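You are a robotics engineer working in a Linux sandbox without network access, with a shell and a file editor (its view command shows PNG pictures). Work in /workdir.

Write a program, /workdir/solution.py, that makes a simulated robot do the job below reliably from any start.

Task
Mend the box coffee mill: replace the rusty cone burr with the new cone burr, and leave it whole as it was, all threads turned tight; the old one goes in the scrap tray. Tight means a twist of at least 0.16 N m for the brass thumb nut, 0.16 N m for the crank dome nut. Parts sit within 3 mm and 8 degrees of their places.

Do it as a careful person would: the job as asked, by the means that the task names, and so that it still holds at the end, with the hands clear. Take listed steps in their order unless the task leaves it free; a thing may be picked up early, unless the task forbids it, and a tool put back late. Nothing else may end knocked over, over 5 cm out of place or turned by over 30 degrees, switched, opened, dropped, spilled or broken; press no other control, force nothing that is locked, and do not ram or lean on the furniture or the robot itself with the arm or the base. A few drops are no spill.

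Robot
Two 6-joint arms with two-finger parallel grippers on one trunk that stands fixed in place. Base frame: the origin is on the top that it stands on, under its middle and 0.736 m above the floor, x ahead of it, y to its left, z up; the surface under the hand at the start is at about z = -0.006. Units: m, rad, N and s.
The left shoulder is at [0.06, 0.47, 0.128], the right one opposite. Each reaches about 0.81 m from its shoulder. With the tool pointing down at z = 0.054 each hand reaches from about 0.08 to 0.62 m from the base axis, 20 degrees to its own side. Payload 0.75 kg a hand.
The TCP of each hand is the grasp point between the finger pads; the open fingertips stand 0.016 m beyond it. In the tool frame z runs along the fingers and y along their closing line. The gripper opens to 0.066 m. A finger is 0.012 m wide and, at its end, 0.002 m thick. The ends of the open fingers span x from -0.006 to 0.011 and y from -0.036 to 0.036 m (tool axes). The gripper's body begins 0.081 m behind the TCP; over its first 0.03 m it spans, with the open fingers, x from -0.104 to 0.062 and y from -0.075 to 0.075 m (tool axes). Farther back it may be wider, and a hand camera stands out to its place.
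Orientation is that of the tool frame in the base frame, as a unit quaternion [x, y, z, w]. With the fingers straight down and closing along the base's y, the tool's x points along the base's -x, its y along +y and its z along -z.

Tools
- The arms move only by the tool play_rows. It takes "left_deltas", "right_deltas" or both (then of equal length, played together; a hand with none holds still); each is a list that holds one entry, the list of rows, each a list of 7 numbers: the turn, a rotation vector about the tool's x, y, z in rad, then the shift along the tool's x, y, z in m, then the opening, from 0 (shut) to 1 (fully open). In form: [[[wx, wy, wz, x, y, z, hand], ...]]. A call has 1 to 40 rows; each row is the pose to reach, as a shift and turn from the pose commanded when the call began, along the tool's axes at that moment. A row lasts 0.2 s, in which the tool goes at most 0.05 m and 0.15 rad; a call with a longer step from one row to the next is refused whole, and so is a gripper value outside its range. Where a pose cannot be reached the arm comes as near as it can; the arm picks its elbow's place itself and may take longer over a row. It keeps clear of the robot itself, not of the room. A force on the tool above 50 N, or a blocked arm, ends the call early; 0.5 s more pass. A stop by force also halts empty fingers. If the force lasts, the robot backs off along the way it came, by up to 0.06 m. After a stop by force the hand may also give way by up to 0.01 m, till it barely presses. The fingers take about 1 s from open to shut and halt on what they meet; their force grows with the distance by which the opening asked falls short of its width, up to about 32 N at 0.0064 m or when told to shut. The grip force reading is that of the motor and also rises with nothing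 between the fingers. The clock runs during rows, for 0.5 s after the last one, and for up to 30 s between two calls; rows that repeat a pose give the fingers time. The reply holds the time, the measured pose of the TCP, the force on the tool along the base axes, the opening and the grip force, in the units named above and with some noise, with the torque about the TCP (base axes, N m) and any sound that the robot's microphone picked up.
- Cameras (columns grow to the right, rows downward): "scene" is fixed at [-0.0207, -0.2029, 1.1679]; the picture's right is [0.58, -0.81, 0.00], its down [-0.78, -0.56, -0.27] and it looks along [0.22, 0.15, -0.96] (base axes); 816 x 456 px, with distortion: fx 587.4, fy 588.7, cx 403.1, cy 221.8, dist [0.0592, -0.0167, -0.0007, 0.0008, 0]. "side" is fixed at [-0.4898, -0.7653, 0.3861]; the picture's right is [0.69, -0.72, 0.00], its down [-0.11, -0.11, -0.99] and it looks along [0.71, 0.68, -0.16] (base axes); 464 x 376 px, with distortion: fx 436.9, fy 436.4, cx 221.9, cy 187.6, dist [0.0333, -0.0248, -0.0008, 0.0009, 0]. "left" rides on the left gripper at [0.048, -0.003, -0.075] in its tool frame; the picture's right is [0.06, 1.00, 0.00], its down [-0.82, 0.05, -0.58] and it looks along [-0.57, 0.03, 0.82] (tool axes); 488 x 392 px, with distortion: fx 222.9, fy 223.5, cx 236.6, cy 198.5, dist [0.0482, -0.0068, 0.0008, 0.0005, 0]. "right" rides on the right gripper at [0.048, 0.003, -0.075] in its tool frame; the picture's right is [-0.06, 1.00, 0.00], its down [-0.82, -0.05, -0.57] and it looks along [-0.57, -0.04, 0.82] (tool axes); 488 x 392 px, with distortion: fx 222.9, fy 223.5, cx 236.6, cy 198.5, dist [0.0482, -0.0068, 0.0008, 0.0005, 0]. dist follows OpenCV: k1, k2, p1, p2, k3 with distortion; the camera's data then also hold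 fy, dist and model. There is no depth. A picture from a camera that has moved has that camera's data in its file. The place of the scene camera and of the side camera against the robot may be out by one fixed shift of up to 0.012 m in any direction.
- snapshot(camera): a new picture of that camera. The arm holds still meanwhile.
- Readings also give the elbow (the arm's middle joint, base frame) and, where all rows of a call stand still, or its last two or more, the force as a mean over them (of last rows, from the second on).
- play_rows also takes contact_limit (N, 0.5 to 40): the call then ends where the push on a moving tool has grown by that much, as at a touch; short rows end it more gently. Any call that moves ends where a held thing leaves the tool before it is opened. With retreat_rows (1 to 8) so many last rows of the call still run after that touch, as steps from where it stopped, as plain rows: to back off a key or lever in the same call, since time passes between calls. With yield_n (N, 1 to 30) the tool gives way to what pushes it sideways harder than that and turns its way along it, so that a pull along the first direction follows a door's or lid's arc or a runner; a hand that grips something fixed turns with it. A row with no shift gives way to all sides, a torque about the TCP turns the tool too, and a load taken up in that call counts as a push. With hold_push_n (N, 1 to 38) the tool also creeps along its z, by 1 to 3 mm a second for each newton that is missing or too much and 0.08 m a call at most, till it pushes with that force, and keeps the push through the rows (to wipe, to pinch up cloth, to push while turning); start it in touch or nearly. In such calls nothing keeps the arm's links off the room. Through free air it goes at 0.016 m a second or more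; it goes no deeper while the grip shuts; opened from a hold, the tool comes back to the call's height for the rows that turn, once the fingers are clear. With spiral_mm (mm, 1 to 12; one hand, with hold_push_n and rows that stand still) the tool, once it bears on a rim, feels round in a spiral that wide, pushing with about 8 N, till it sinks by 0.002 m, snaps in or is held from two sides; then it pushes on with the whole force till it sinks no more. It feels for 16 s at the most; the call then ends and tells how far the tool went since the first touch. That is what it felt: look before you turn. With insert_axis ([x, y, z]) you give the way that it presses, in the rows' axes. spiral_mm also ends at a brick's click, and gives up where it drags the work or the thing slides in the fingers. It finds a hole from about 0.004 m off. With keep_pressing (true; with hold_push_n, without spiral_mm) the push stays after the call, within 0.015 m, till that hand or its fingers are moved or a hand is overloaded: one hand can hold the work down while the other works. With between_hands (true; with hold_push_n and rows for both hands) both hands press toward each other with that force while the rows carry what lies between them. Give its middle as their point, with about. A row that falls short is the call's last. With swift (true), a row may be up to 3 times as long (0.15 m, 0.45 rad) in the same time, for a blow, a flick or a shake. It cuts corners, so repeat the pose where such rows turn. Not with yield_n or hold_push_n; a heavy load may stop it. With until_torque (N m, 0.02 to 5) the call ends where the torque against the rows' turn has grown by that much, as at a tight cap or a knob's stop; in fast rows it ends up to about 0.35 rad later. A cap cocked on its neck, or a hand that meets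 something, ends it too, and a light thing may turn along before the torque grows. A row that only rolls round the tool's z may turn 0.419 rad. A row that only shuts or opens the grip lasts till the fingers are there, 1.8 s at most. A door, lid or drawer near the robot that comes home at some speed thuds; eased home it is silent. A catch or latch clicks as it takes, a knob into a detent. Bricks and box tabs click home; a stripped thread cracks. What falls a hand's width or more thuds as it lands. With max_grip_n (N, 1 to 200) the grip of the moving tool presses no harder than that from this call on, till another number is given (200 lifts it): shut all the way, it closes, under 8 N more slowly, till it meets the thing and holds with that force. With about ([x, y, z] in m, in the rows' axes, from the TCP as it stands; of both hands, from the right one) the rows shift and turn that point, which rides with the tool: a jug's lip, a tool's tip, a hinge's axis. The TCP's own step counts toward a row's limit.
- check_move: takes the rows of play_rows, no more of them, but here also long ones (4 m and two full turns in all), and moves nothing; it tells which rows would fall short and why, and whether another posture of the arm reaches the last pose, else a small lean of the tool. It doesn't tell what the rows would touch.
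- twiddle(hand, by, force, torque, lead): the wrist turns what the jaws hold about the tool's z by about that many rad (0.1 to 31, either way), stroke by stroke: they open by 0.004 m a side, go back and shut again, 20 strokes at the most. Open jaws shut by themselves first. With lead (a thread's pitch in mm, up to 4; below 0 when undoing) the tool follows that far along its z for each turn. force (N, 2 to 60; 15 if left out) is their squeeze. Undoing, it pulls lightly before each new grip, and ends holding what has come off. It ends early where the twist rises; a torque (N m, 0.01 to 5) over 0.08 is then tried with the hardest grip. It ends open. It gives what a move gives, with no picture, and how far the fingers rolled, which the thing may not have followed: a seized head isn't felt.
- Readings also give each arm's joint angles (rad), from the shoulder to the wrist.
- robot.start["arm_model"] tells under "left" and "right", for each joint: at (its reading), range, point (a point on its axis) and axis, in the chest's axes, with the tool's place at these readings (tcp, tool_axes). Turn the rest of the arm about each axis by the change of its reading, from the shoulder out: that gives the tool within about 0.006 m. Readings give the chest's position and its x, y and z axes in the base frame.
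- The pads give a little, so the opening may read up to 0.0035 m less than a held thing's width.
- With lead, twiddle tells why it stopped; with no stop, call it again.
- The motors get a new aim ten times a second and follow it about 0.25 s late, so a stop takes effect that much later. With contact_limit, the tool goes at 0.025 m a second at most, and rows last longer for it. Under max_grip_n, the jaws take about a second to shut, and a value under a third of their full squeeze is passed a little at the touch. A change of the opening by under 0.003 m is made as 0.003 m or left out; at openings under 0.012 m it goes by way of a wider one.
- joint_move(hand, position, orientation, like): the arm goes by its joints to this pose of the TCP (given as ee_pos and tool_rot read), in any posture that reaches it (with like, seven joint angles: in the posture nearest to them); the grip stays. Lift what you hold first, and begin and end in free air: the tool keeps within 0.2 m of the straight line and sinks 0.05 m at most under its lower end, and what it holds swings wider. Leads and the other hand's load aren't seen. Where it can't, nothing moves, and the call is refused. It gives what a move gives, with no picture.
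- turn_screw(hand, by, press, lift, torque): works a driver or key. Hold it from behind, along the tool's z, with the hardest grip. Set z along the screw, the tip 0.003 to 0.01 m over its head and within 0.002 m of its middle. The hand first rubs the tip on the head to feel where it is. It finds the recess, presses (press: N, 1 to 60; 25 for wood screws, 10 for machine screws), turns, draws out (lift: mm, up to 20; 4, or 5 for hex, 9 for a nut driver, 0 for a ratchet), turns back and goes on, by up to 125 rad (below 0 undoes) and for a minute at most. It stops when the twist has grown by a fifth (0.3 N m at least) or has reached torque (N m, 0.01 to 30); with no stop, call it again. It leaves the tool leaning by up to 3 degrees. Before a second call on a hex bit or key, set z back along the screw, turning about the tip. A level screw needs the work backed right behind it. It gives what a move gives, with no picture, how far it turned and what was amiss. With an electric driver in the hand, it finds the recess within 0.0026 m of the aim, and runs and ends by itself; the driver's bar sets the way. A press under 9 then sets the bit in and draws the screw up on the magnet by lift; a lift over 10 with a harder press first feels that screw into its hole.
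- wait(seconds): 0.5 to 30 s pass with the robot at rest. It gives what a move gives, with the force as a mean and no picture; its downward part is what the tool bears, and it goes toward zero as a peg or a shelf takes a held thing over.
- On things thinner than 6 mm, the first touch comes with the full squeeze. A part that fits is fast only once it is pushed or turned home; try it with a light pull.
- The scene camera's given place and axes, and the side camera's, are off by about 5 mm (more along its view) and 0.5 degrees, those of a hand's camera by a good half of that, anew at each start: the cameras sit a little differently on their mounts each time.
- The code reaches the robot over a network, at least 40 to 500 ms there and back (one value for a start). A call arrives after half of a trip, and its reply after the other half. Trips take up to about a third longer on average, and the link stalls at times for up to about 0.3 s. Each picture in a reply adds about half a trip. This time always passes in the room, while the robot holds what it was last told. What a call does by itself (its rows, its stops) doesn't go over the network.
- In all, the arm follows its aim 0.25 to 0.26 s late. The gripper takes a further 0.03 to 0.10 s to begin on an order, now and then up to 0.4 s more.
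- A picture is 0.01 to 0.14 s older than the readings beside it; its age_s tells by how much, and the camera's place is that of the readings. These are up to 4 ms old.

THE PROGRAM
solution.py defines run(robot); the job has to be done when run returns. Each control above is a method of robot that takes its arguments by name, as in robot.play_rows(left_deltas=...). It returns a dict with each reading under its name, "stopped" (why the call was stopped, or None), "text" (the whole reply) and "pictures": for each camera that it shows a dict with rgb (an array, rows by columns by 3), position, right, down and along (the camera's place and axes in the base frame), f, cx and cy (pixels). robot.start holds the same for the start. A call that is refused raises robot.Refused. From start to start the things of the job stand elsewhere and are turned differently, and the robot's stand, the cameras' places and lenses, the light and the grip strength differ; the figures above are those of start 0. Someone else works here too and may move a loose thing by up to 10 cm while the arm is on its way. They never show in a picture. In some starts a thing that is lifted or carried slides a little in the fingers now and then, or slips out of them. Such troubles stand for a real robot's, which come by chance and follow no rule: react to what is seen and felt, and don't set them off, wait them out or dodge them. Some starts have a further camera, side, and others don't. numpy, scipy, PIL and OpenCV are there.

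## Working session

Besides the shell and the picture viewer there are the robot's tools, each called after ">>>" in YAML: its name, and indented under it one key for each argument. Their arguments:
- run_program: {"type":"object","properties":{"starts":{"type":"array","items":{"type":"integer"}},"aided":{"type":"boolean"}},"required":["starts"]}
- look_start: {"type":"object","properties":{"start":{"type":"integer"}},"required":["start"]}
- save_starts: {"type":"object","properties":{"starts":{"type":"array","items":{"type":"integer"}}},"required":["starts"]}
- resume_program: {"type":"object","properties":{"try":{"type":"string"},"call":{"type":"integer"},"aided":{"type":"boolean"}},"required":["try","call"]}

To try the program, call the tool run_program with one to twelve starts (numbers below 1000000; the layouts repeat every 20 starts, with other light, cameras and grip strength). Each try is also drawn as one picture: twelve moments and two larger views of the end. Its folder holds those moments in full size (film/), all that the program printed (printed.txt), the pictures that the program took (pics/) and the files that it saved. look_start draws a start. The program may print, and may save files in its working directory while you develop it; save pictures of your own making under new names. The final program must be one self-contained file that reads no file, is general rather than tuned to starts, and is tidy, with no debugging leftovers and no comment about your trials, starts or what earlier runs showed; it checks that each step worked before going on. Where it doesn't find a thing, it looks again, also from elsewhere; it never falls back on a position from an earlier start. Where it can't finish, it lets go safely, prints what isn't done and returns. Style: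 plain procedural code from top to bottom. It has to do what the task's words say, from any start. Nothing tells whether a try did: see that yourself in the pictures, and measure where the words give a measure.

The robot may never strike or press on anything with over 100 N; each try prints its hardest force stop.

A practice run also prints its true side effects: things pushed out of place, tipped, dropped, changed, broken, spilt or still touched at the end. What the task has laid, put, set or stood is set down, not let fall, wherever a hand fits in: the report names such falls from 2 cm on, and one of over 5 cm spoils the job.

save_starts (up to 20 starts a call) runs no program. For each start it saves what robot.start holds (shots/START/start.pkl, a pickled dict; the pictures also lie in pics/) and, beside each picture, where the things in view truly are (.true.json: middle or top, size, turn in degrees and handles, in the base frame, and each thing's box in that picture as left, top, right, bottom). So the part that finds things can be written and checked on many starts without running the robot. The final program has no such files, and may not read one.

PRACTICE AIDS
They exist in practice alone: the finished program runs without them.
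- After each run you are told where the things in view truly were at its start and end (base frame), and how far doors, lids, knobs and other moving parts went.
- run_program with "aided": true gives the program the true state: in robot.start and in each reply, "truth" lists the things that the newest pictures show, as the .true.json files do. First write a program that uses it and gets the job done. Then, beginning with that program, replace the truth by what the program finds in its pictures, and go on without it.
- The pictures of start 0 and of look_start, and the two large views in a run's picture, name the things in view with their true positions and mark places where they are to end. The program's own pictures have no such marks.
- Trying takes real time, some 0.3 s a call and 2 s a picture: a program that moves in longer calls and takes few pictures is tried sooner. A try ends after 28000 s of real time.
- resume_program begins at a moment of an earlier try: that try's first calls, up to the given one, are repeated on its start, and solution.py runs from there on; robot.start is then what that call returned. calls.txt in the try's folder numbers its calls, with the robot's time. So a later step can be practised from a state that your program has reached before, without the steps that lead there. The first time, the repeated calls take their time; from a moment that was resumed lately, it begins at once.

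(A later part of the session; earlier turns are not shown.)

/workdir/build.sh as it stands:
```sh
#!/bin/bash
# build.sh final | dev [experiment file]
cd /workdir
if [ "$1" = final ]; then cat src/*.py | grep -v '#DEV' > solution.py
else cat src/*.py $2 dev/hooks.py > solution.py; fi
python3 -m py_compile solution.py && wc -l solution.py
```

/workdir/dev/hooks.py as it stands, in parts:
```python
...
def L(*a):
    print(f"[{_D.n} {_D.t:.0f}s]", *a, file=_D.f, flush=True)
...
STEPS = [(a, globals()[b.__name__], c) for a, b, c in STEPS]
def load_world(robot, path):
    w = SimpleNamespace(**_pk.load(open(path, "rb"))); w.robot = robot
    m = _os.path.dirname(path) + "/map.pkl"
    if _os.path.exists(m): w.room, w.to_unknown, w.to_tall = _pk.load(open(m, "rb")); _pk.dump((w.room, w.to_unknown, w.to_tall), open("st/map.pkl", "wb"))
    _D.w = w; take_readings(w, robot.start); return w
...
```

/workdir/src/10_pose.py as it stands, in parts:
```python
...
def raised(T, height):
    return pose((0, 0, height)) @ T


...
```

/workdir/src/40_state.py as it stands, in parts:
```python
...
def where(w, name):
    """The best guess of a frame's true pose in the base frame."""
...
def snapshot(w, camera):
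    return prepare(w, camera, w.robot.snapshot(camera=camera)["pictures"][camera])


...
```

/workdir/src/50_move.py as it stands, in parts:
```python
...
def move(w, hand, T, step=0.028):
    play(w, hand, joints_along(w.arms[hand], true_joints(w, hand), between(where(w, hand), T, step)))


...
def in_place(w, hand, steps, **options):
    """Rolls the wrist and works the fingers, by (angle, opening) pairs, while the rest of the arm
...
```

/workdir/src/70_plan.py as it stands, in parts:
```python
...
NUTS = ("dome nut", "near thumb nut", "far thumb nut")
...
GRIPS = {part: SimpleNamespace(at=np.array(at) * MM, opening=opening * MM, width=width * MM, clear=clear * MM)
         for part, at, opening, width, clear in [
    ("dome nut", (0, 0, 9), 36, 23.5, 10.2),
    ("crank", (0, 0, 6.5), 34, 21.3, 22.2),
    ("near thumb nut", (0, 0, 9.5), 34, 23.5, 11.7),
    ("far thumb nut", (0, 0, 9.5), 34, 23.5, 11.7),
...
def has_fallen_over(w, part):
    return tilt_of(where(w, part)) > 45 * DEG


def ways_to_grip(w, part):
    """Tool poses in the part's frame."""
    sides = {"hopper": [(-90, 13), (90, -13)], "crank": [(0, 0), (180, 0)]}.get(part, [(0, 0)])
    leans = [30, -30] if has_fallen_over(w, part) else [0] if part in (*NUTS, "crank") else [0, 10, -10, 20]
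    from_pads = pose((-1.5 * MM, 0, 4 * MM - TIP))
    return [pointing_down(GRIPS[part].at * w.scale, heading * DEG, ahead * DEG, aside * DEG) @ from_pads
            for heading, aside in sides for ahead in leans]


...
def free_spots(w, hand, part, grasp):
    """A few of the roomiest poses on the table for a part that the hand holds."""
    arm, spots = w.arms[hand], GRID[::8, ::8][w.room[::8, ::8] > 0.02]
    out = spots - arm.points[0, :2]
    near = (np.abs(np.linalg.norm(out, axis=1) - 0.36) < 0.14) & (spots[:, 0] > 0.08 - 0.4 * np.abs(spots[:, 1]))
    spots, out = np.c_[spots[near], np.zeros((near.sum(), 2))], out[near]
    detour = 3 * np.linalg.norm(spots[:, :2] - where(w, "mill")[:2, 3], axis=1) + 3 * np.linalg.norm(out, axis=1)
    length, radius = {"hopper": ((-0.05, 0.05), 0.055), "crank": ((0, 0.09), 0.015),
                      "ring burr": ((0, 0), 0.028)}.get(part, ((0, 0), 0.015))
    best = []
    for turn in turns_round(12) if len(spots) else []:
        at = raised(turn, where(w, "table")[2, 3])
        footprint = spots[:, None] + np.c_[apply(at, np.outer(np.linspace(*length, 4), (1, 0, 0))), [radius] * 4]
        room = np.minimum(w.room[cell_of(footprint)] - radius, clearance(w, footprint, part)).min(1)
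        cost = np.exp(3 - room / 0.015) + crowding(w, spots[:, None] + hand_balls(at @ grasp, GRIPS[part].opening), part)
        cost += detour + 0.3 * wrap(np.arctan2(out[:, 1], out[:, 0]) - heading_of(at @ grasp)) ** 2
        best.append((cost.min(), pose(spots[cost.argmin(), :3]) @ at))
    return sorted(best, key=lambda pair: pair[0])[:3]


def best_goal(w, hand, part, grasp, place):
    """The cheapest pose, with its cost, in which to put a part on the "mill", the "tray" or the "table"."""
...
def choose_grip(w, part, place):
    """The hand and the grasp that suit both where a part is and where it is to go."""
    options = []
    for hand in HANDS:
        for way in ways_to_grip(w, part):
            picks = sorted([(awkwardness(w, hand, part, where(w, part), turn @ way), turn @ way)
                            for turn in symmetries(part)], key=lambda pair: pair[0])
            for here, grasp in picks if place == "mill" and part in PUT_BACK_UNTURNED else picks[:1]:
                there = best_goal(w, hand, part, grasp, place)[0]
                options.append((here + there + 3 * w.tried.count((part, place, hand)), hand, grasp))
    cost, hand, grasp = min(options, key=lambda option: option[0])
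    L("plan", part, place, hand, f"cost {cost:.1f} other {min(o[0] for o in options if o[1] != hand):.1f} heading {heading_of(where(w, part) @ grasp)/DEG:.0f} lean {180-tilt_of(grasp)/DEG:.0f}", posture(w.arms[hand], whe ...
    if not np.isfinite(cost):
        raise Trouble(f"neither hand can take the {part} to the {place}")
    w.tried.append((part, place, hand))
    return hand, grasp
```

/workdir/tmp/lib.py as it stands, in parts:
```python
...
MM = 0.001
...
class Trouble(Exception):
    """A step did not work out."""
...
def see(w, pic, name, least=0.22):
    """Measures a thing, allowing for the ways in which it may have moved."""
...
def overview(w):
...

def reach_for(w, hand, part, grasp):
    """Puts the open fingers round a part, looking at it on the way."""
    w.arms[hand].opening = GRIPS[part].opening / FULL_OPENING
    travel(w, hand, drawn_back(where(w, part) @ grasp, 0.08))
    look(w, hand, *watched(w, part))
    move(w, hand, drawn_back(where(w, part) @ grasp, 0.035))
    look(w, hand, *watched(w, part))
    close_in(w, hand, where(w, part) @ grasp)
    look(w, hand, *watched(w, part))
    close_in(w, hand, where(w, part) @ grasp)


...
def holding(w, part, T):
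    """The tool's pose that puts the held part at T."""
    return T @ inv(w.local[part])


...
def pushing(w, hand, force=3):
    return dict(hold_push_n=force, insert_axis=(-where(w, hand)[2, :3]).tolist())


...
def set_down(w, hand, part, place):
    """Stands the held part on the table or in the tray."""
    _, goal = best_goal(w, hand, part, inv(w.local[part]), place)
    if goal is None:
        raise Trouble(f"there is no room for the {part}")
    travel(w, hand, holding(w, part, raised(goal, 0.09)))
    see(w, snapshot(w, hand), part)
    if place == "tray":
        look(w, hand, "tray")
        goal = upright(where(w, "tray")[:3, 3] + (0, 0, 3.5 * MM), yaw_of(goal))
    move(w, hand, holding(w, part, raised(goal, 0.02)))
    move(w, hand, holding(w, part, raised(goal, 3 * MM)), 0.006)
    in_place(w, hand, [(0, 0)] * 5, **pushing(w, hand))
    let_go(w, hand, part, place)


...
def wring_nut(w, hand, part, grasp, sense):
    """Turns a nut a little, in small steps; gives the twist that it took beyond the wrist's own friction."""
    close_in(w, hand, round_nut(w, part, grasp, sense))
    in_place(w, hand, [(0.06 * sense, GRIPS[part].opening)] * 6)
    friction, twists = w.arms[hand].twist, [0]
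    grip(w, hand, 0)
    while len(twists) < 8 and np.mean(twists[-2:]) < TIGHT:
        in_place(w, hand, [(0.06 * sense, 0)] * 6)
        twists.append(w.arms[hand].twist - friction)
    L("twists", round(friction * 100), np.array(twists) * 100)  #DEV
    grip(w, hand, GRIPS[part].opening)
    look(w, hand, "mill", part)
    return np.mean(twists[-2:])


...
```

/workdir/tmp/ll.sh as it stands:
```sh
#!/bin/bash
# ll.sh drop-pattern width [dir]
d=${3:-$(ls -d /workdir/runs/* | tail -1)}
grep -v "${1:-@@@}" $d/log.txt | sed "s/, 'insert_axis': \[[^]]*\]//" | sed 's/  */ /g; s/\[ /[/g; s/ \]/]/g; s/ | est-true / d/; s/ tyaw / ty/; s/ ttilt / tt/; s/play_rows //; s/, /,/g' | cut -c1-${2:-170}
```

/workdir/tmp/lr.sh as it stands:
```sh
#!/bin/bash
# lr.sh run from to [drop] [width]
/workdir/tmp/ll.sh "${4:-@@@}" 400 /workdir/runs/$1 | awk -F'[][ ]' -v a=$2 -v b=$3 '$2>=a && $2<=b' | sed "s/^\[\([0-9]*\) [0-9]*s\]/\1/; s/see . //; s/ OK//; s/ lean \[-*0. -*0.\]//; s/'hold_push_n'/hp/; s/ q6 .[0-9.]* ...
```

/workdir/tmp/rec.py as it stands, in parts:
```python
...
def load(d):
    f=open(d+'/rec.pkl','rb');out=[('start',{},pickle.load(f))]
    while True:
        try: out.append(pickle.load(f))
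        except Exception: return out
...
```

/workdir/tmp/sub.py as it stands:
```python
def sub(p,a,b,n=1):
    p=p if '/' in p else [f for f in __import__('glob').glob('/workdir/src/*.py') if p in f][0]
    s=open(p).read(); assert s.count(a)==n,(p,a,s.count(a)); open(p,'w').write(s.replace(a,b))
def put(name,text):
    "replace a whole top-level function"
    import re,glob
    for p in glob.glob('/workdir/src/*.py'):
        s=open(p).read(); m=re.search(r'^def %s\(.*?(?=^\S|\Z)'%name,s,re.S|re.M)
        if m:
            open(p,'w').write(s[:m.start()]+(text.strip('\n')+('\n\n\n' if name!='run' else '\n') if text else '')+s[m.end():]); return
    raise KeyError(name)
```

>>> resume_program:
  try: "runs/028_start0"
  call: 481
  aided: true

```text
start 0: the program ran to its end; ended at 1800 s after 342 calls; force stops 0; side effects: none; picture: runs/029_start0/film.png
truly, at the start (base frame, m): new cone burr middle [0.144, -0.113, 0.011], turned 177.0 degrees; ring burr middle [0.165, 0.066, 0.107], turned -86.0 degrees; bean hopper middle [0.165, 0.066, 0.127], turned -41.0 degrees; mill crank middle [0.117, 0.063, 0.19], turned -176.0 degrees; brass thumb nut middle [0.105, 0.118, 0.132], turned 177.0 degrees; brass thumb nut middle [0.225, 0.014, 0.132], turned 116.0 degrees; crank dome nut middle [0.165, 0.066, 0.192], turned -86.0 degrees; rusty cone burr middle [0.165, 0.066, 0.112], turned -86.0 degrees; scrap top [0.229, 0.372, -0.002], turned -74.0 degrees; scrap tray middle [0.229, 0.372, 0.008], turned -74.0 degrees; coffee mill leaflet middle [0.426, -0.227, 0.127], turned -87.0 degrees; box coffee mill middle [0.165, 0.066, 0.094], turned -86.0 degrees; box mill drawer middle [0.15, 0.065, 0.025], slid to 0.0 (shut 0.0, open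 0.079); burr card middle [0.174, -0.214, -0.004], turned -86.0 degrees
truly, at the end (base frame, m): new cone burr middle [0.171, 0.064, 0.112], turned -174.0 degrees; ring burr middle [0.172, 0.063, 0.107], turned -85.0 degrees; bean hopper middle [0.17, 0.063, 0.126], turned -40.0 degrees; mill crank middle [0.384, 0.48, 0.015], turned 120.0 degrees; brass thumb nut middle [0.109, 0.114, 0.13], turned 174.0 degrees; brass thumb nut middle [0.232, 0.014, 0.131], turned 113.0 degrees; crank dome nut middle [0.392, 0.21, 0.004], turned -154.0 degrees; rusty cone burr middle [0.224, 0.373, 0.015], turned -14.0 degrees; scrap top [0.229, 0.372, -0.002], turned -74.0 degrees; box coffee mill middle [0.17, 0.064, 0.094], turned -84.0 degrees; box mill drawer middle [0.155, 0.063, 0.025], slid to 0.0 (shut 0.0, open 0.079); burr card middle [0.174, -0.214, -0.004], turned -86.0 degrees; coffee mill leaflet middle [0.426, -0.227, 0.127], turned -87.0 degrees; scrap tray middle [0.229, 0.372, 0.008], turned -74.0 degrees; water flask middle [-0.084, 0.189, 0.033], turned -95.0 degrees
truly, parts that move: box mill drawer slides from 0 (shut) to 79 (open) mm: 0 at the start, 0 to 0 on the way, 0 at the end
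Trouble: the fingers did not close on the hopper
Trouble: the fingers did not close on the hopper
Trouble: the fingers did not close on the hopper
Trouble: the hopper is not where it was expected
Trouble: the hopper is not where it was expected
```

```bash
cd /workdir && tmp/lr.sh 029_start0 0 45 @@@ 170 | head -70; grep twists runs/029_start0/log.txt
```

```text
0 >> recover hopper
0 >> clear_hands
1 >> find_again mill
2 . l 24 [2.1 -4.5 100.7 82. -374.9 34.] p [175.4 76.5 261.1] F [-2.1,8.5,-4.5] Tz 0.0 w 0.0658 
3 mill 0.69 chi 0.9 [165.7 64.4 -4.8] yaw 7.8 s 1.061 d[-1.3 -0.6 1.1] ty-82.0 tt0
3 >> find_again hopper
4 . l 9 [0.1 1.4 21. 38.1 26.6 85.] p [212.3 105.3 183.6] F [1.2,-1.6,4.4] Tz 0.02 w 0.0658 
5 hopper NO 0.00 chi 0.0 [195.6 93.7 -4.8] yaw -4.7 d[117.6 -186.3 10.4] ty3.0 tt60
5 >> find hopper
6 . l 29 [1.2 4.8 -121.6 317.8 -137.5 -132.5] p [249. 446.1 321.] F [5.2,-1.7,5.2] Tz -0.03 w 0.0658 
7 sighting hopper 0.38 [79.1 250.9 3.1] yaw 3.6 lean [-3.1 49.5]
8 . l 30 [5. -0.7 -38.5 182.3 -221.3 111.7] p [72.8 230.9 193.6] F [-0.6,-0.7,3.7] Tz 0.0 w 0.0658 
9 hopper 0.57 chi 2.0 [77.5 251.1 0.9] yaw 3.5 lean [-3. 49.5] d[-2.3 1.5 -1.5] ty3.0 tt60
9 hopper 0.66 chi 0.7 [78.2 251.6 0.9] yaw 3.6 lean [-3.1 49.5] d[-1.7 2. -1.5] ty3.0 tt60
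10 . l 30 [-4.6 -0.5 38.6 -280.8 48.2 -123.7] p [250. 448.4 319.5] F [-0.1,-1.4,-5.6] Tz 0.03 w 0.0658 
11 plan hopper table left cost 119.5 other inf heading -93 lean 32 (array([0.6,-0.6,2.9,0.8,0.9,-1.5]),np.float64(0.0))
12 . l 25 [34.4 -12.2 89.2 128.4 -101.7 210.9] p [132.2 359.1 104.4] F [-0.3,1.0,4.6] Tz -0.13 w 0.0202 
13 hopper 0.58 chi 4.7 [75.7 247. 0.6] yaw 3.7 lean [-3.2 49.5] d[-4.2 -2.6 -1.8] ty3.0 tt60
14 . l 2 [-0.1 -0.9 0.9 -8.2 -3.9 49.] p [120.3 330. 64.8] F [-0.2,0.6,4.1] Tz -0.16 w 0.0202 
15 hopper 0.62 chi 1.4 [75.3 247.1 0.5] yaw 3.7 lean [-3.2 49.5] d[-4.6 -2.5 -1.9] ty3.0 tt60
16 . l 1 [-0.2 -0.2 0.6 -1.1 -1.4 19.6] p [115.7 321.1 49.1] F [1.5,1.4,4.0] Tz -0.11 w 0.0202 
17 . l 3 [0.2 -0.1 0.5 -1.8 -0.6 16.7] p [115.9 320.7 48.] F [0.5,1.6,4.9] Tz -0.18 w 0.0202 !{'left hand out of reach,approached as far as the arm can': "row 1 (row 1: t
18 . l 1 [0.3 -0.1 0.6 -1.9 -1. 15.5] p [115.9 320.7 48.] F [0.9,1.7,5.1] Tz -0.2 w 0.0202 !{'left hand out of reach,approached as far as the arm can': "row 1 (row 1: the
19 . l 1 [0.3 -0.1 0.6 -1.9 -1. 15.6] p [115.9 320.7 48.] F [0.9,1.6,5.0] Tz -0.16 w 0.0202 !{'left hand out of reach,approached as far as the arm can': "row 1 (row 1: th
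20 . l 1 [0.3 -0.1 0.6 -1.9 -1.1 15.6] p [115.9 320.7 48.] F [1.2,1.3,5.4] Tz -0.16 w 0.0202 !{'left hand out of reach,approached as far as the arm can': "row 1 (row 1: t
21 . l 1 [0.3 -0.1 0.6 -2. -1. 15.5] p [115.9 320.7 48.] F [0.7,0.8,4.9] Tz -0.17 w 0.0202 !{'left hand out of reach,approached as far as the arm can': "row 1 (row 1: the
22 . l 1 [0.3 -0. 0.6 -1.9 -1.1 15.6] p [115.9 320.7 48.] F [0.6,1.7,5.1] Tz -0.2 w 0.0202 !{'left hand out of reach,approached as far as the arm can': "row 1 (row 1: the
23 . l 1 [0.3 -0.1 0.6 -1.9 -1. 15.5] p [115.9 320.7 48.] F [0.7,1.1,5.6] Tz -0.21 w 0.0202 !{'left hand out of reach,approached as far as the arm can': "row 1 (row 1: th
24 hopper 0.64 chi 0.9 [75.4 247.4 0.3] yaw 3.7 lean [-3.2 49.5] d[-4.6 -2.2 -2.1] ty3.0 tt60
25 . l 1 [0.1 -0.2 0.6 -2.1 -0.8 15.] p [115.9 320.7 48.] F [0.7,1.1,5.0] Tz -0.16 w 0.0202 !{'left hand out of reach,approached as far as the arm can': "row 1 (row 1: th
26 . l 1 [0.3 -0.1 0.6 -1.8 -0.8 15.4] p [115.9 320.7 48.] F [1.0,0.1,5.8] Tz -0.17 w 0.0202 !{'left hand out of reach,approached as far as the arm can': "row 1 (row 1: t
27 . l 1 [0.2 -0.1 0.6 -2.2 -0.4 15.1] p [115.9 320.7 48.] F [0.1,0.7,5.5] Tz -0.17 w 0.0202 !{'left hand out of reach,approached as far as the arm can': "row 1 (row 1: t
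28 . l 1 [0.2 -0.1 0.6 -1.8 -0.8 15.4] p [115.9 320.7 48.] F [0.9,1.3,5.7] Tz -0.21 w 0.0202 !{'left hand out of reach,approached as far as the arm can': "row 1 (row 1: t
29 . l 1 [0.2 -0.1 0.6 -2. -0.7 15.3] p [115.9 320.7 47.9] F [1.0,0.7,6.0] Tz -0.18 w 0.0202 !{'left hand out of reach,approached as far as the arm can': "row 1 (row 1: t
30 . l 1 [0.2 -0.2 0.6 -2.3 -0.4 15.] p [115.9 320.7 47.9] F [1.0,2.5,5.2] Tz -0.19 w 0.0202 !{'left hand out of reach,approached as far as the arm can': "row 1 (row 1: t
31 . l 1 [0.2 -0.1 0.6 -1.9 -0.8 15.3] p [115.9 320.7 47.9] F [1.0,1.9,5.4] Tz -0.19 w 0.0202 !{'left hand out of reach,approached as far as the arm can': "row 1 (row 1: 
31 >> take_hold left hopper
32 . l 1 [-0.4 -0.2 0.1 -1.7 1.7 -1.9] p [115.7 320.7 47.9] F [2.1,-1.2,-1.5] Tz 0.01 w 0.0202 
33 . l 2 [0. 0. 0. 0. 0. 0.] p [115.4 320.7 47.9] F [-0.8,-1.8,-3.0] Tz 0.13 w 0.0 
33 TROUBLE the fingers did not close on the hopper ['attempt','recover','pick_up','take_hold']
33 >> recover hopper
33 >> clear_hands
34 . l 2 [0. 0. 0. 0. 0. 0.] p [115.2 320.7 48.1] F [-1.4,-0.4,-2.3] Tz 0.14 w 0.014 
35 . l 29 [-34.2 14.8 -90.6 -11.5 75.3 -320.5] p [248.6 447.4 318.9] F [-5.4,0.3,-7.8] Tz -0.06 w 0.014 
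36 >> find_again mill
37 . l 24 [1. -5.6 101.2 84.8 -374.3 30.5] p [171.8 77.2 259.8] F [-1.3,8.9,-3.1] Tz 0.03 w 0.0661 
38 mill 0.65 chi 0.8 [166.1 63.8 -5.3] yaw 8.1 s 1.060 d[-0.9 -1.2 0.5] ty-82.0 tt0
38 >> find_again hopper
39 . l 14 [0.6 -0.7 -19.5 166.3 -129.9 59.8] p [80.7 261.8 197.] F [0.3,-3.6,2.3] Tz -0.03 w 0.0661 
40 hopper 0.73 chi 1.9 [76.9 241.6 0.1] yaw 4.0 lean [-3.5 49.5] d[-2.2 -0. -2.3] ty4.0 tt60
41 . l 21 [-3.6 4.6 -81.8 152.7 203.4 -121.9] p [247.6 447. 321.7] F [-4.5,0.6,-7.3] Tz -0.02 w 0.0661 
42 plan hopper table left cost 123.3 other inf heading -93 lean 32 (array([0.7,-0.5,2.9,0.8,0.8,-1.5]),np.float64(0.0))
43 . l 26 [34.8 -12.9 89.5 131.2 -111. 210.4] p [129.5 349.2 103.6] F [0.0,1.0,4.8] Tz -0.09 w 0.0196 
44 hopper 0.58 chi 2.6 [75.5 238.5 -0.1] yaw 4.0 lean [-3.5 49.5] d[-3.6 -3.1 -2.5] ty4.0 tt60
45 . l 2 [-0.5 -0.7 0.4 -7.2 -1.5 47.5] p [119.9 322.7 64.9] F [0.9,0.2,4.5] Tz -0.12 w 0.0196 
[253 1570s] twists 6 [ 0.  11.9 15.9 21.  24.1]
[316 1760s] twists 3 [ 0.   7.4  7.3 11.2 12.3  9.6 11.7  9.4]
[328 1780s] twists 3 [ 0.  10.  10.1 14.4 15.7 18.  16.2 20.8]
[340 1798s] twists 3 [ 0.  15.9 18.9 18.  22.  24.1]
```

```bash
cd /workdir && python3 - <<E
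import sys; sys.path.insert(0,'tmp'); import rec
R=rec.load('runs/029_start0'); print([v for k,v in R[18][2].items() if 'out of reach' in k])
E
tmp/lr.sh 029_start0 46 400 '  \. ' 150 | awk '/TROUBLE|>> (take|set|let|slide|get|work|do_)|plan/||f{print} /slide_on .* hopper/{f=1} /screw_on/{f=0}' | grep -v "^[0-9]* mill" | cut -c1-130| head -50
```

```text
["row 1 (row 1: the arm would meet the robot's body; short by 0.016 m and 0.017 rad)"]
62 >> take_hold left hopper
64 TROUBLE the fingers did not close on the hopper ['attempt','recover','pick_up','take_hold']
73 plan hopper table left cost 101.3 other inf heading -91 lean 32 (array([0.7,-0.5,2.9,0.8,0.8,-1.4]),np.float64(0.0))
93 >> take_hold left hopper
95 TROUBLE the fingers did not close on the hopper ['attempt','recover','pick_up','take_hold']
104 plan hopper table left cost 88.0 other inf heading -90 lean 32 (array([0.8,-0.5,2.9,0.8,0.7,-1.4]),np.float64(0.0))
124 >> take_hold left hopper
127 TROUBLE the hopper is not where it was expected ['attempt','recover','pick_up','take_hold','look']
127 >> set_down left hopper table
134 >> let_go left hopper table
137 TROUBLE the hopper is not where it was expected ['attempt','recover','clear_hands','set_down','let_go','look']
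151 plan hopper mill left cost 10.5 other 22.5 heading -98 lean 16 (array([1. ,0.4,1.7,-0.3,1.1,-0.6]),np.float64(0.0))
159 >> take_hold left hopper
161 >> slide_on left hopper
164 hopper 0.54 chi 1.5 rel -0.1d [0.1 0.6 125.] tilt 0.6 d[-1.8 -2. 0.8] ty-37.0 tt0
166 hopper 0.54 chi 0.6 rel 0.2d [0.7 -0.7 104.6] tilt 0.4 d[-2.2 -2.4 0.5] ty-37.0 tt1
166 >> get_past_ledge left hopper 2.2528410949459475e-16
168 hopper 0.53 chi 0.5 rel -0.1d [-0.2 -0.1 59.] tilt 0.3 d[-1.4 -3.1 0.9] ty-37.0 tt0
170 hopper 0.56 chi 0.4 rel -0.0d [-0.9 0.5 47.5] tilt 0.1 d[-1.9 -3.1 1.3] ty-37.0 tt1
172 hopper 0.55 chi 0.2 rel -0.0d [-0.5 0.7 47.4] tilt 0.2 d[-1.4 -3.2 1.3] ty-37.0 tt1
174 hopper 0.55 chi 0.2 rel 0.0d [-0.1 -0.3 47.3] tilt 0.3 d[-2. -2.8 1.2] ty-37.0 tt1
174 >> work_down left hopper 0.040131029385376965
176 hopper 0.55 chi 0.1 rel -0.1d [0.6 -0.1 45.5] tilt 0.1 d[-1.2 -3.1 0.4] ty-37.0 tt0
178 hopper 0.55 chi 0.1 rel -0.1d [0. -0.2 42.4] tilt 0.5 d[-1.7 -3.4 1.3] ty-37.0 tt1
180 hopper 0.56 chi 0.1 rel 0.2d [-0.5 0.5 40.1] tilt 1.0 d[-0.9 -3.3 1.] ty-37.0 tt1
182 hopper 0.57 chi 0.3 rel -0.3d [0.3 0.7 16.7] tilt 0.3 d[-1.4 -3.5 0.6] ty-37.0 tt1
184 hopper 0.54 chi 0.3 rel -0.2d [0.5 -0.5 5.6] tilt 0.1 d[-1.3 -3.5 0.5] ty-37.0 tt0
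184 >> work_down left hopper 0.0018000000000000002
186 hopper 0.55 chi 0.3 rel -0.1d [0.4 -0.4 3.7] tilt 0.0 d[-1.4 -3.4 0.6] ty-37.0 tt0
188 hopper 0.55 chi 0.2 rel 0.3d [-0.5 0.2 1.6] tilt 0.6 d[-1.2 -3. 0.5] ty-37.0 tt1
188 >> let_go left hopper mill
191 hopper 0.57 chi 1.4 rel 0.4d [0. -0.4 0.3] tilt 0.5 d[-1. -4.2 0.2] ty-37.0 tt0
191 >> screw_on near thumb nut
193 plan near thumb nut mill left cost 16.9 other inf heading -150 lean 0 (array([0.4,0.4,1.8,-0. ,1. ,-2.2]),np.float64(0.0))
200 >> take_hold left near thumb nut
203 >> slide_on left near thumb nut
211 >> do_up_nut left near thumb nut
257 plan far thumb nut mill right cost 9.8 other 23.9 heading 150 lean 0 (array([1.8,0. ,2.3,-0. ,0.8,-0.8]),np.float64(0.0))
264 >> take_hold right far thumb nut
267 >> slide_on right far thumb nut
275 >> do_up_nut right far thumb nut
```

```bash
cd /workdir && tmp/lr.sh 029_start0 123 146 @@@ 140; tmp/lr.sh 029_start0 200 255 ' mill ' 150 | awk 'NR<22||NR>52'
```

```text
123 . l 1 [0. -0.1 0.1 -0.8 -0.5 11.] p [114.3 294.1 45.3] F [1.0,0.1,4.8] Tz -0.2 w 0.0196 !{'left hand out of reach,approached as far as t
124 . l 1 [0. -0.1 0.1 -0.6 -0.7 11.1] p [114.3 294.1 45.3] F [1.6,0.8,5.7] Tz -0.18 w 0.0196 !{'left hand out of reach,approached as far as
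124 >> take_hold left hopper
125 . l 1 [-0.3 -0.3 0.2 -2.6 1.7 -1.9] p [114.3 294.3 45.3] F [-0.3,0.0,-3.5] Tz 0.14 w 0.0196 
126 . l 2 [0. 0. 0. 0. 0. 0.] p [113.8 294.2 45.2] F [0.5,0.7,0.3] Tz 0.15 w 0.0025 
127 hopper NO 0.06 chi 2.0 [79.2 223.8 -0.2] yaw 6.7 lean [-5.8 49.3] d[-9.4 12. -20.6] ty19.0 tt73
127 TROUBLE the hopper is not where it was expected ['attempt','recover','pick_up','take_hold','look']
127 >> recover hopper
127 >> clear_hands
127 >> set_down left hopper table
128 . l 40 [-0.4 -12.1 -150.7 -251.5 213.2 -179.2] p [360.6 149.4 280.8] F [-7.0,5.9,-5.8] Tz -0.07 w 0.0022 
129 . l 5 [-1.4 0.1 1.3 -60.7 36.4 117.2] p [356.7 150.1 150.5] F [0.8,-1.0,3.3] Tz -0.12 w 0.0022 
130 hopper NO 0.02 chi 0.5 [385.8 119.6 79.3] yaw 151.0 lean [0.6 -0.2] d[-10.8 -23.5 1.4] ty174.0 tt13
131 . l 3 [-0.4 0.5 1.9 -23.1 16.9 59.3] p [352.5 145.6 85.5] F [1.2,-0.7,2.0] Tz -0.13 w 0.0022 
132 . l 3 [0.1 0.1 -0.4 -10. 4.4 14.2] p [351.5 146.3 68.9] F [1.8,-0.9,4.7] Tz -0.18 w 0.0022 
133 . l 1 [0.6 0.1 0.5 3.5 -3.2 -5.] p [351.7 145.5 69.3] F [3.0,-2.6,0.7] Tz -0.09 w 0.0022 
134 . l 5 [0. 0. 0. 0. 0. 0.] {hp: 3} p [353.9 144.9 67.9] F [1.0,-1.1,5.1] Tz -0.23 w 0.0022 
134 >> let_go left hopper table
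135 . l 2 [0. 0. 0. 0. 0. 0.] p [354.4 145.2 66.9] F [1.1,-0.2,3.6] Tz -0.05 w 0.0202 
136 . l 4 [2.1 -0. 0.6 3.2 -8.9 -53.3] p [357.5 168.2 101.] F [0.0,-0.8,-7.1] Tz 0.13 w 0.0202 
137 hopper NO 0.08 chi 1.3 [387.3 113.1 -1.7] yaw 149.9 d[-9.7 -31.9 4.4] ty174.0 tt0
137 TROUBLE the hopper is not where it was expected ['attempt','recover','clear_hands','set_down','let_go','look']
137 >> recover hopper
137 >> clear_hands
138 . l 24 [-31.1 -19.5 57.4 -56.8 167.6 -324.4] p [246.9 448.4 321.1] F [4.9,-0.6,2.5] Tz -0.03 w 0.0202 
139 >> find_again mill
140 . l 24 [0.8 -5.6 101. 76.5 -376. 31.6] p [173.6 78. 260.] F [-1.2,6.8,-2.9] Tz -0.01 w 0.0658 
141 mill 0.64 chi 0.3 [166.1 62.7 -5.7] yaw 8.3 s 1.058 d[-0.9 -2.3 -0.] ty-82.0 tt0
141 >> find_again hopper
142 . l 17 [-0.6 1.2 -59.9 85.4 184.6 85.8] p [375.8 123.2 185.8] F [6.4,-7.7,3.7] Tz -0.01 w 0.0658 
143 hopper JUMP(0.03) 0.65 chi 4.0 [0. 0. 24.2 8.5 -31.4 0.3] [395.5 144.3 -5.5] yaw 174.0 d[-1.5 -0.7 0.6] ty174.0 tt0
143 >> recover hopper
143 >> clear_hands
144 . l 21 [-1.9 3.4 -41.4 305.5 168.4 -133.5] p [247.2 449.5 320.5] F [4.6,-0.5,5.4] Tz -0.01 w 0.0658 
145 >> find_again mill
146 . l 24 [1.1 -5.4 101.4 80.5 -377. 29.7] p [172.3 76.4 260.9] F [-2.4,9.1,-5.0] Tz 0.05 w 0.0658 
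200 near thumb nut 0.64 chi 0.6 [437.4 321.2 -4.7] yaw -0.1 d[-3.6 -0.8 0.7] ty-83.0 tt0
200 >> take_hold left near thumb nut
201 . l 1 [-0.7 0.6 -0.1 2.3 2.5 -6.6] p [440. 319.9 14.3] F [2.3,-0.7,0.6] Tz 0.01 w 0.0342 
202 . l 2 [0. 0. 0. 0. 0. 0.] p [440. 319.9 14.3] F [1.0,-1.7,0.1] Tz 0.01 w 0.0244 
203 near thumb nut 0.69 chi 1.0 [437.3 321.7 -4.4] yaw -0.1 lean [-0.7 -0.3] d[-2.8 -1.3 1.] ty-83.0 tt0
203 >> slide_on left near thumb nut
204 . l 40 [-3. -3.8 -107.6 -342.4 18.6 -269.4] p [132. 142. 263.4] F [-1.5,5.9,-3.6] Tz -0.04 w 0.0241 
205 . l 9 [-0.1 0.2 -7.6 -2.1 -47.2 83.6] p [107.3 102.2 183.2] F [-0.2,-0.9,4.5] Tz 0.04 w 0.0241 
206 near thumb nut 0.69 chi 2.4 rel 105.4d [-1.8 -1.9 39.7] tilt 0.3 d[-1.1 -2.7 1.6] ty34.0 tt1
206 >> feel_for_pin left near thumb nut 1.8325957145940461
207 . l 4 [-0.2 0.3 0.7 0.9 2.6 23.6] p [109.2 104. 160.2] F [-0.1,-1.1,3.4] Tz 0.05 w 0.0241 
208 near thumb nut 0.69 chi 1.3 rel 105.2d [-0.1 0.2 16.5] tilt 0.3 d[-0.6 -2.8 1.3] ty34.0 tt1
209 . l 1 [0.6 -0.5 -0.1 -0.2 -1. -5.5] p [108.9 104.2 159.2] F [-0.2,-2.0,-0.8] Tz 0.04 w 0.0241 
210 . l 2 [0. 0. 0. 0. 0. 0.] {'spiral_mm': 3,hp: 4} p [107.2 103.3 151.3] F [0.6,-4.8,6.5] Tz 0.02 w 0.0241 !{ row 2: it sank and bears again,or is h
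211 near thumb nut 0.66 chi 0.8 rel 104.5d [-1.4 1.1 8.4] tilt 0.8 d[-0.4 -2.3 1.1] ty34.0 tt0
211 >> do_up_nut left near thumb nut
212 . l 2 [0. 0. 0. 0. 0. 0.] p [107.2 101.8 150.3] F [0.7,-7.4,3.5] Tz 0.03 w 0.0342 
213 near thumb nut 0.58 chi 2.9 rel -45.6d [-0. 0. 6.8] tilt 0.0 d[-0.2 -2.7 -0.4] ty35.0 tt0
214 . l 6 [-1. 0. -45.9 -2.6 -1.6 3.3] p [108. 103.1 148.7] F [-1.6,6.0,-0.9] Tz 0.02 w 0.0342 
215 . l 1 [0.2 1.3 0.1 0.5 0.9 6.4] p [108.3 101. 146.] F [0.1,-2.1,3.4] Tz -0.01 w 0.0342 
216 . l 1 [-1.1 -0.2 0.1 0.3 1.5 1.3] p [107.8 102.3 143.5] F [-1.0,4.2,0.5] Tz 0.0 w 0.0342 
247 . l 4 [-0. 1. -27.2 -2.2 -0.1 1.5] p [112.4 102. 143.1] F [-1.0,4.2,-2.9] Tz -0.03 w 0.0339 
248 . l 6 [0. 0. 3.4 0. 0. 0.] p [113.1 102. 143.2] F [-0.5,3.1,-2.7] Tz 0.06 w 0.0339 
249 . l 2 [0. 0. 0. 0. 0. 0.] p [113. 101.9 143.2] F [-0.4,-2.8,0.3] Tz -0.06 w 0.0241 
250 . l 6 [0. 0. 3.4 0. 0. 0.] p [113.1 102. 143.2] F [-0.2,4.5,-1.2] Tz 0.18 w 0.0241 
251 . l 6 [0. 0. 3.4 0. 0. 0.] p [113.6 102.4 143.2] F [-0.2,4.7,-1.6] Tz 0.22 w 0.0241 
252 . l 6 [0. 0. 3.4 0. 0. 0.] p [113.7 102.3 143.] F [0.4,-0.7,0.4] Tz 0.27 w 0.0241 
253 . l 6 [0. 0. 3.4 0. 0. 0.] p [114.4 102.9 143.2] F [0.7,0.7,-0.2] Tz 0.3 w 0.0241 
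253 twists 6 [0. 11.9 15.9 21. 24.1]
254 . l 2 [0. 0. 0. 0. 0. 0.] p [114. 101.9 143.1] F [0.0,-1.8,-0.8] Tz -0.01 w 0.0342 
255 near thumb nut 0.63 chi 0.8 rel -45.6d [-0. 0. -0.9] tilt 0.0 d[-2.2 -1.7 -0.2] ty173.0 tt0
255 >> screw_on far thumb nut
```

```bash
cd /workdir/tmp && cat > ed.py <<'E'
from sub import *
sub('80_','''        else:
            return


def reach_for''','''        else:
            return
    if np.linalg.norm(miss) > 5 * MM:
        raise Trouble(f"the {hand} hand does not get to its place")


def reach_for''')
sub('80_','''    see(w, snapshot(w, hand), part)
    if place == "tray":''','''    sure = see(w, snapshot(w, hand), part)
    if place == "tray":''')
sub('80_','''    move(w, hand, holding(w, part, raised(goal, 0.02)))
    move(w, hand, holding(w, part, raised(goal, 3 * MM)), 0.006)
    in_place(w, hand, [(0, 0)] * 5, **pushing(w, hand))''','''    move(w, hand, holding(w, part, raised(goal, 0.025)))
    if sure:
        move(w, hand, holding(w, part, raised(goal, 3 * MM)), 0.006)
    in_place(w, hand, [(0, 0)] * (5 if sure else 25), **pushing(w, hand))''')
sub('80_',''' GRIPS[part].opening)] * 6)''',''' GRIPS[part].opening)] * 4)''')
sub('80_','''[(0.06 * sense, 0)] * 6)''','''[(0.06 * sense, 0)] * 4)''')
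sub('70_','leans = [30, -30] if has_fallen_over(w, part) else [0] if part in (*NUTS, "crank") else [0, 10, -10, 20]','''leans = [0] if part in (*NUTS, "crank") else [0, 10, -10, 20]
    if has_fallen_over(w, part):
        leans = [20, -20, 30, -30, 41, -41]''')
sub('70_','''    detour = 3 * np.linalg.norm(spots[:, :2] - where(w, "mill")[:2, 3], axis=1) + 3 * np.linalg.norm(out, axis=1)''','''    detour = 3 * np.linalg.norm(spots[:, :2] - where(w, "mill")[:2, 3], axis=1)
    detour += ((np.linalg.norm(out, axis=1) - 0.36) / 0.07) ** 2''')
sub('70_','''        for way in ways_to_grip(w, part):
''','''        for number, way in enumerate(ways_to_grip(w, part)):
            choice = part, place, hand, number
''')
sub('70_','''                there = best_goal(w, hand, part, grasp, place)[0]
                options.append((here + there + 3 * w.tried.count((part, place, hand)), hand, grasp))
    cost, hand, grasp = min(''','''                cost = (here + best_goal(w, hand, part, grasp, place)[0]) * 1.2 ** w.tried.count(choice)
                options.append((cost + 2 * sum(old[:3] == choice[:3] for old in w.tried), hand, grasp, choice))
    cost, hand, grasp, choice = min(''')
sub('70_','w.tried.append((part, place, hand))','w.tried.append(choice)')
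sub('70_','''where it is to go."""''','''where it is to go.
    What has been tried before counts as worse."""''')
E
python3 ed.py; cd ..; tail -2 runs/029_start0/calls.txt | cut -c1-100; cat > dev/e17.py <<'E'
def run(robot):
    w = load_world(robot, "/workdir/runs/029_start0/st/0342.pkl")
    for part, hand in (("near thumb nut", "left"), ("far thumb nut", "right")):
        overview(w)
        hand, grasp = choose_grip(w, part, "table")
        reach_for(w, hand, part, grasp)
        wring_nut(w, hand, part, grasp, 1)
        globals()["TIGHT"] = 0.33
        wring_nut(w, hand, part, grasp, 1)
        wring_nut(w, hand, part, grasp, 1)
        globals()["TIGHT"] = 0.22
    for _ in range(4): wring_nut(w, hand, part, grasp, -1)
E
./build.sh dev dev/e17.py
```

```text
822 1799.8 s play_rows
823 1800.1 s snapshot
1748 solution.py
```

>>> resume_program:
  try: "runs/029_start0"
  call: 823
  aided: true

```text
start 0: the program ran to its end; ended at 1825 s after 5 calls; force stops 0; side effects: none; picture: runs/030_start0/film.png
truly, at the start (base frame, m): new cone burr middle [0.144, -0.113, 0.011], turned 177.0 degrees; ring burr middle [0.165, 0.066, 0.107], turned -86.0 degrees; bean hopper middle [0.165, 0.066, 0.127], turned -41.0 degrees; mill crank middle [0.117, 0.063, 0.19], turned -176.0 degrees; brass thumb nut middle [0.105, 0.118, 0.132], turned 177.0 degrees; brass thumb nut middle [0.225, 0.014, 0.132], turned 116.0 degrees; crank dome nut middle [0.165, 0.066, 0.192], turned -86.0 degrees; rusty cone burr middle [0.165, 0.066, 0.112], turned -86.0 degrees; scrap top [0.229, 0.372, -0.002], turned -74.0 degrees; scrap tray middle [0.229, 0.372, 0.008], turned -74.0 degrees; coffee mill leaflet middle [0.426, -0.227, 0.127], turned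 -87.0 degrees; box coffee mill middle [0.165, 0.066, 0.094], turned -86.0 degrees; box mill drawer middle [0.15, 0.065, 0.025], slid to 0.0 (shut 0.0, open 0.079); burr card middle [0.174, -0.214, -0.004], turned -86.0 degrees
truly, at the end (base frame, m): new cone burr middle [0.161, 0.022, 0.112], turned -131.0 degrees; ring burr middle [0.163, 0.022, 0.107], turned -40.0 degrees; bean hopper middle [0.161, 0.022, 0.127], turned 4.0 degrees; mill crank middle [0.384, 0.48, 0.015], turned 120.0 degrees; brass thumb nut middle [0.082, 0.017, 0.13], turned -140.0 degrees; brass thumb nut middle [0.238, 0.052, 0.104], turned -174.0 degrees; crank dome nut middle [0.392, 0.21, 0.004], turned -154.0 degrees; rusty cone burr middle [0.224, 0.373, 0.015], turned -14.0 degrees; scrap top [0.229, 0.372, -0.002], turned -74.0 degrees; box coffee mill middle [0.161, 0.022, 0.094], turned -41.0 degrees; box mill drawer middle [0.151, 0.011, 0.025], slid to 0.0 (shut 0.0, open 0.079); water flask middle [-0.084, 0.189, 0.033], turned -95.0 degrees; scrap tray middle [0.229, 0.372, 0.008], turned -74.0 degrees; coffee mill leaflet middle [0.426, -0.227, 0.127], turned -87.0 degrees; burr card middle [0.174, -0.214, -0.004], turned -86.0 degrees
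truly, parts that move: box mill drawer slides from 0 (shut) to 79 (open) mm: 0 at the start, 0 to 0 on the way, 0 at the end
CRASH <run_path>.Trouble: the mill is not where it was expected
```

```bash
cd /workdir && tmp/lr.sh 030_start0 0 400 '  \. ' 130 | grep -A2 "twists\|plan" | grep -v "^--" | sed 's/chi [0-9.]*//'
```

```text
3 plan near thumb nut table left cost 16.9 other 19.5 heading -40 lean 0 (array([1.4,0. ,1.8,0. ,1.3,0.7]),np.float64(0.0))
5 mill NO 0.03  [169. 62.5 -5.8] yaw 6.0 s 1.059 d[8. 40.5 -0.1] ty-41.0 tt0
5 Traceback (most recent call last):
```

```bash
cd /workdir && tmp/lr.sh 030_start0 0 5 @@@ 200 | head -8; tmp/lr.sh 029_start0 338 342 @@@ 150; python3 - <<E
import sys; sys.path.insert(0,'tmp'); import rec
R=rec.load('runs/030_start0')
for n in (0,3,5): print(n,R[n][2]['right_ee_pos'],[(t['name'][:8],t['centre'],t['yaw']) for t in R[n][2].get('truth') or [] if t['name'] in('box coffee mill','brass thumb nut')])
E
head -3 runs/030_start0/calls.txt; tail -7 runs/030_start0/calls.txt
```

```text
1 . l 15 [1.5 2.9 -39. 242. 13.2 13.1] p [250.6 443.9 316.5] F [5.9,-1.1,6.4] Tz -0.02 w 0.0342 
2 . r 28 [1.1 2.2 77.8 444. -119.8 -177.8] p [236.4 -441.2 323.4] F [4.3,1.5,4.4] Tz -0.01 w 0.0339 
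3 plan near thumb nut table left cost 16.9 other 19.5 heading -40 lean 0 (array([1.4,0. ,1.8,0. ,1.3,0.7]),np.float64(0.0))
4 . l 20 [2.8 -3.6 41. 143.7 -341.4 70.9] p [112.2 106.1 222.7] F [-0.1,-1.9,4.6] Tz 0.01 w 0.0342 
5 mill NO 0.03 chi 0.5 [169. 62.5 -5.8] yaw 6.0 s 1.059 d[8. 40.5 -0.1] ty-41.0 tt0
5 Traceback (most recent call last):
5 real 13.989975452423096 cpu 1.4043283580000003
338 . r 6 [0. 0. 3.4 0. 0. 0.] p [230.7 14.1 145.4] F [-4.3,-11.8,-2.4] Tz 0.21 w 0.0252 
339 . r 6 [0. 0. 3.4 0. 0. 0.] p [230.5 14. 145.4] F [1.4,3.6,-0.7] Tz 0.25 w 0.0252 
340 . r 6 [0. 0. 3.4 0. 0. 0.] p [230.5 14.1 145.4] F [1.5,3.4,0.2] Tz 0.27 w 0.0252 
340 twists 3 [0. 15.9 18.9 18. 22. 24.1]
341 . r 2 [0. 0. 0. 0. 0. 0.] p [230.2 13.8 146.] F [-3.0,-8.7,-4.2] Tz 0.04 w 0.0342 
342 mill 0.59 chi 1.5 [169.4 62.8 -5.8] yaw 6.1 s 1.059 d[-0.6 -1.2 -0.1] ty-84.0 tt0
342 far thumb nut 0.65 chi 0.9 rel 135.4d [0. -0. -0.6] tilt 0.0 d[-0.9 -0.9 -0.8] ty113.0 tt0
342 real 940.7380583286285 cpu 51.762482282
0 [0.2347, 0.0231, 0.1521] [('brass th', [0.082, 0.017, 0.13], -140.0), ('brass th', [0.238, 0.052, 0.104], -174.0), ('box coff', [0.161, 0.022, 0.094], -41.0)]
1 2.5 s play_rows
2 4.4 s play_rows
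3 4.6 s snapshot
822 1808.0 s play_rows
823 1808.3 s snapshot
824 1812.1 s play_rows
825 1818.5 s play_rows
826 1818.7 s snapshot
827 1824.7 s play_rows
828 1825.0 s snapshotTraceback (most recent call last):
  File "<stdin>", line 3, in <module>
KeyError: 'right_ee_pos'
```

View /workdir/runs/030_start0/film.png

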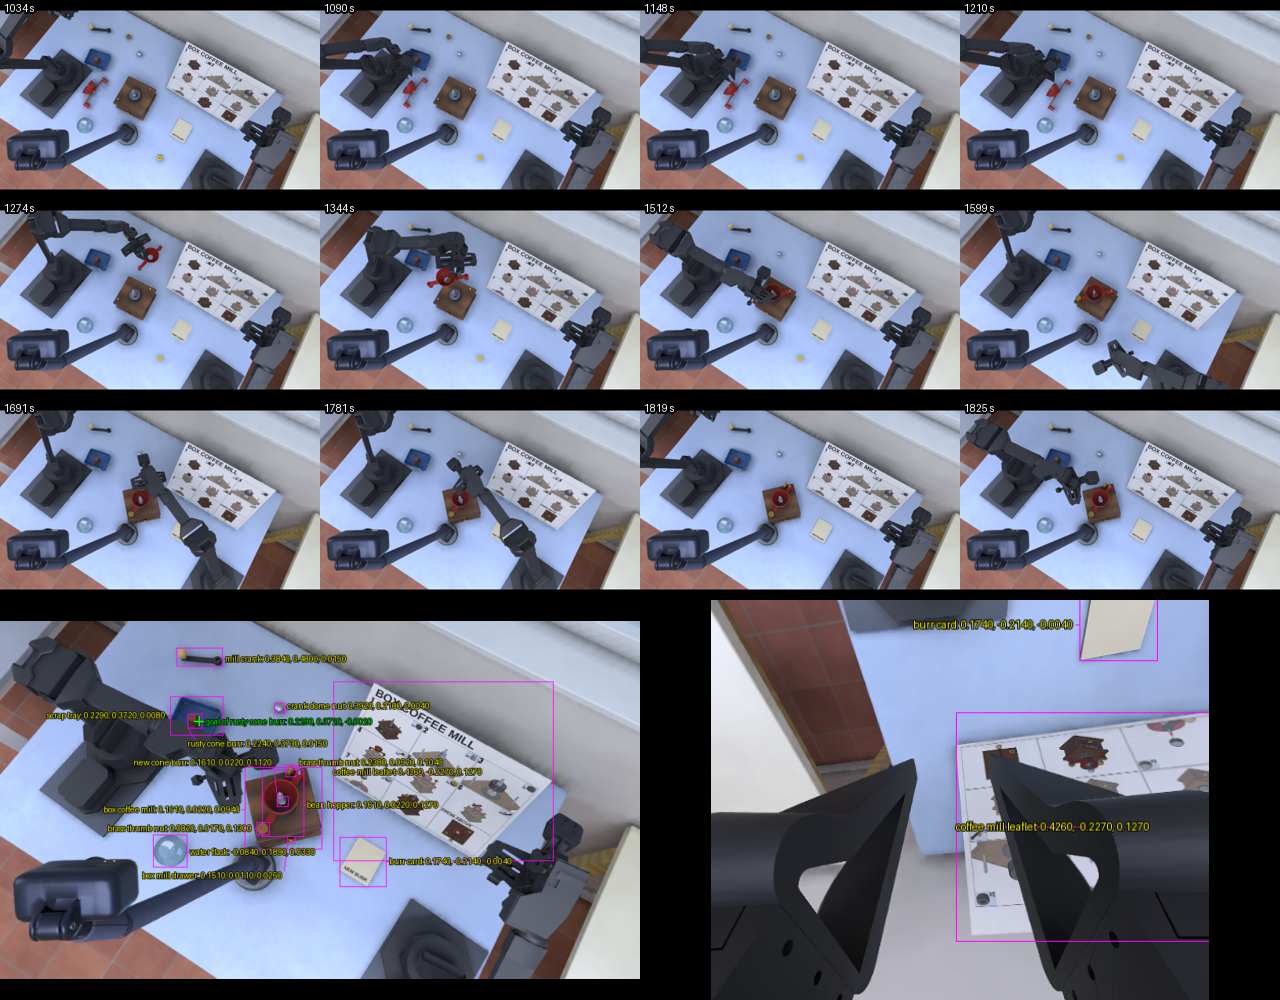

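```bash
cd /workdir && cat > dev/e18.py <<'E'
def recheck(w, part):
    overview(w)
    hand, grasp = choose_grip(w, part, "table")
    reach_for(w, hand, part, grasp)
    L("RECHECK", part)
    wring_nut(w, hand, part, grasp, 1)
    wring_nut(w, hand, part, grasp, -1)
STEPS += [("recheck", recheck, part) for part in NUTS]
E
./build.sh dev dev/e18.py
cat > tmp/sum.sh <<'E'
#!/bin/bash
# sum.sh 031
for d in /workdir/runs/$1_*; do echo "== $(basename $d) $(tail -1 $d/log.txt | cut -c1-26) $(grep -c 'out of reach' $d/log.txt) oor; plans $(grep '] plan' $d/log.txt | sed 's/.* \([lr]\)[a-z]* cost \([0-9inf]*\).* lean \([0-9]*\) .*/\1\2\/\3/; s/\/0$//' | tr '\n' ' ')"
grep TROUBLE $d/log.txt | sed "s/ [0-9]*s\] TROUBLE//; s/'attempt', //; s/'//g" | cut -c1-170
awk '/>> (get_past_ledge|feel_for_pin)/{printf " | %s:", $6} />> work_down/{printf "W"} /spiral_mm/{printf "s"} />> do_up_nut/{u=1} />> (undo_nut|screw_on|fit_part)/{u=0} /RECHECK/{u=1;printf " | RE"} u&&/until_torque/{printf (/stopped/?"!":".")} u&&/twists/{sub(/.*twists/,""); gsub(/\.[0-9]*/,""); gsub(/ +/," "); sub(/\[ ?0 /,"["); sub(/ \]/,"]"); printf "%s",$0}' $d/log.txt; echo; done
E
chmod +x tmp/sum.sh
```

```text
1744 solution.py
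```

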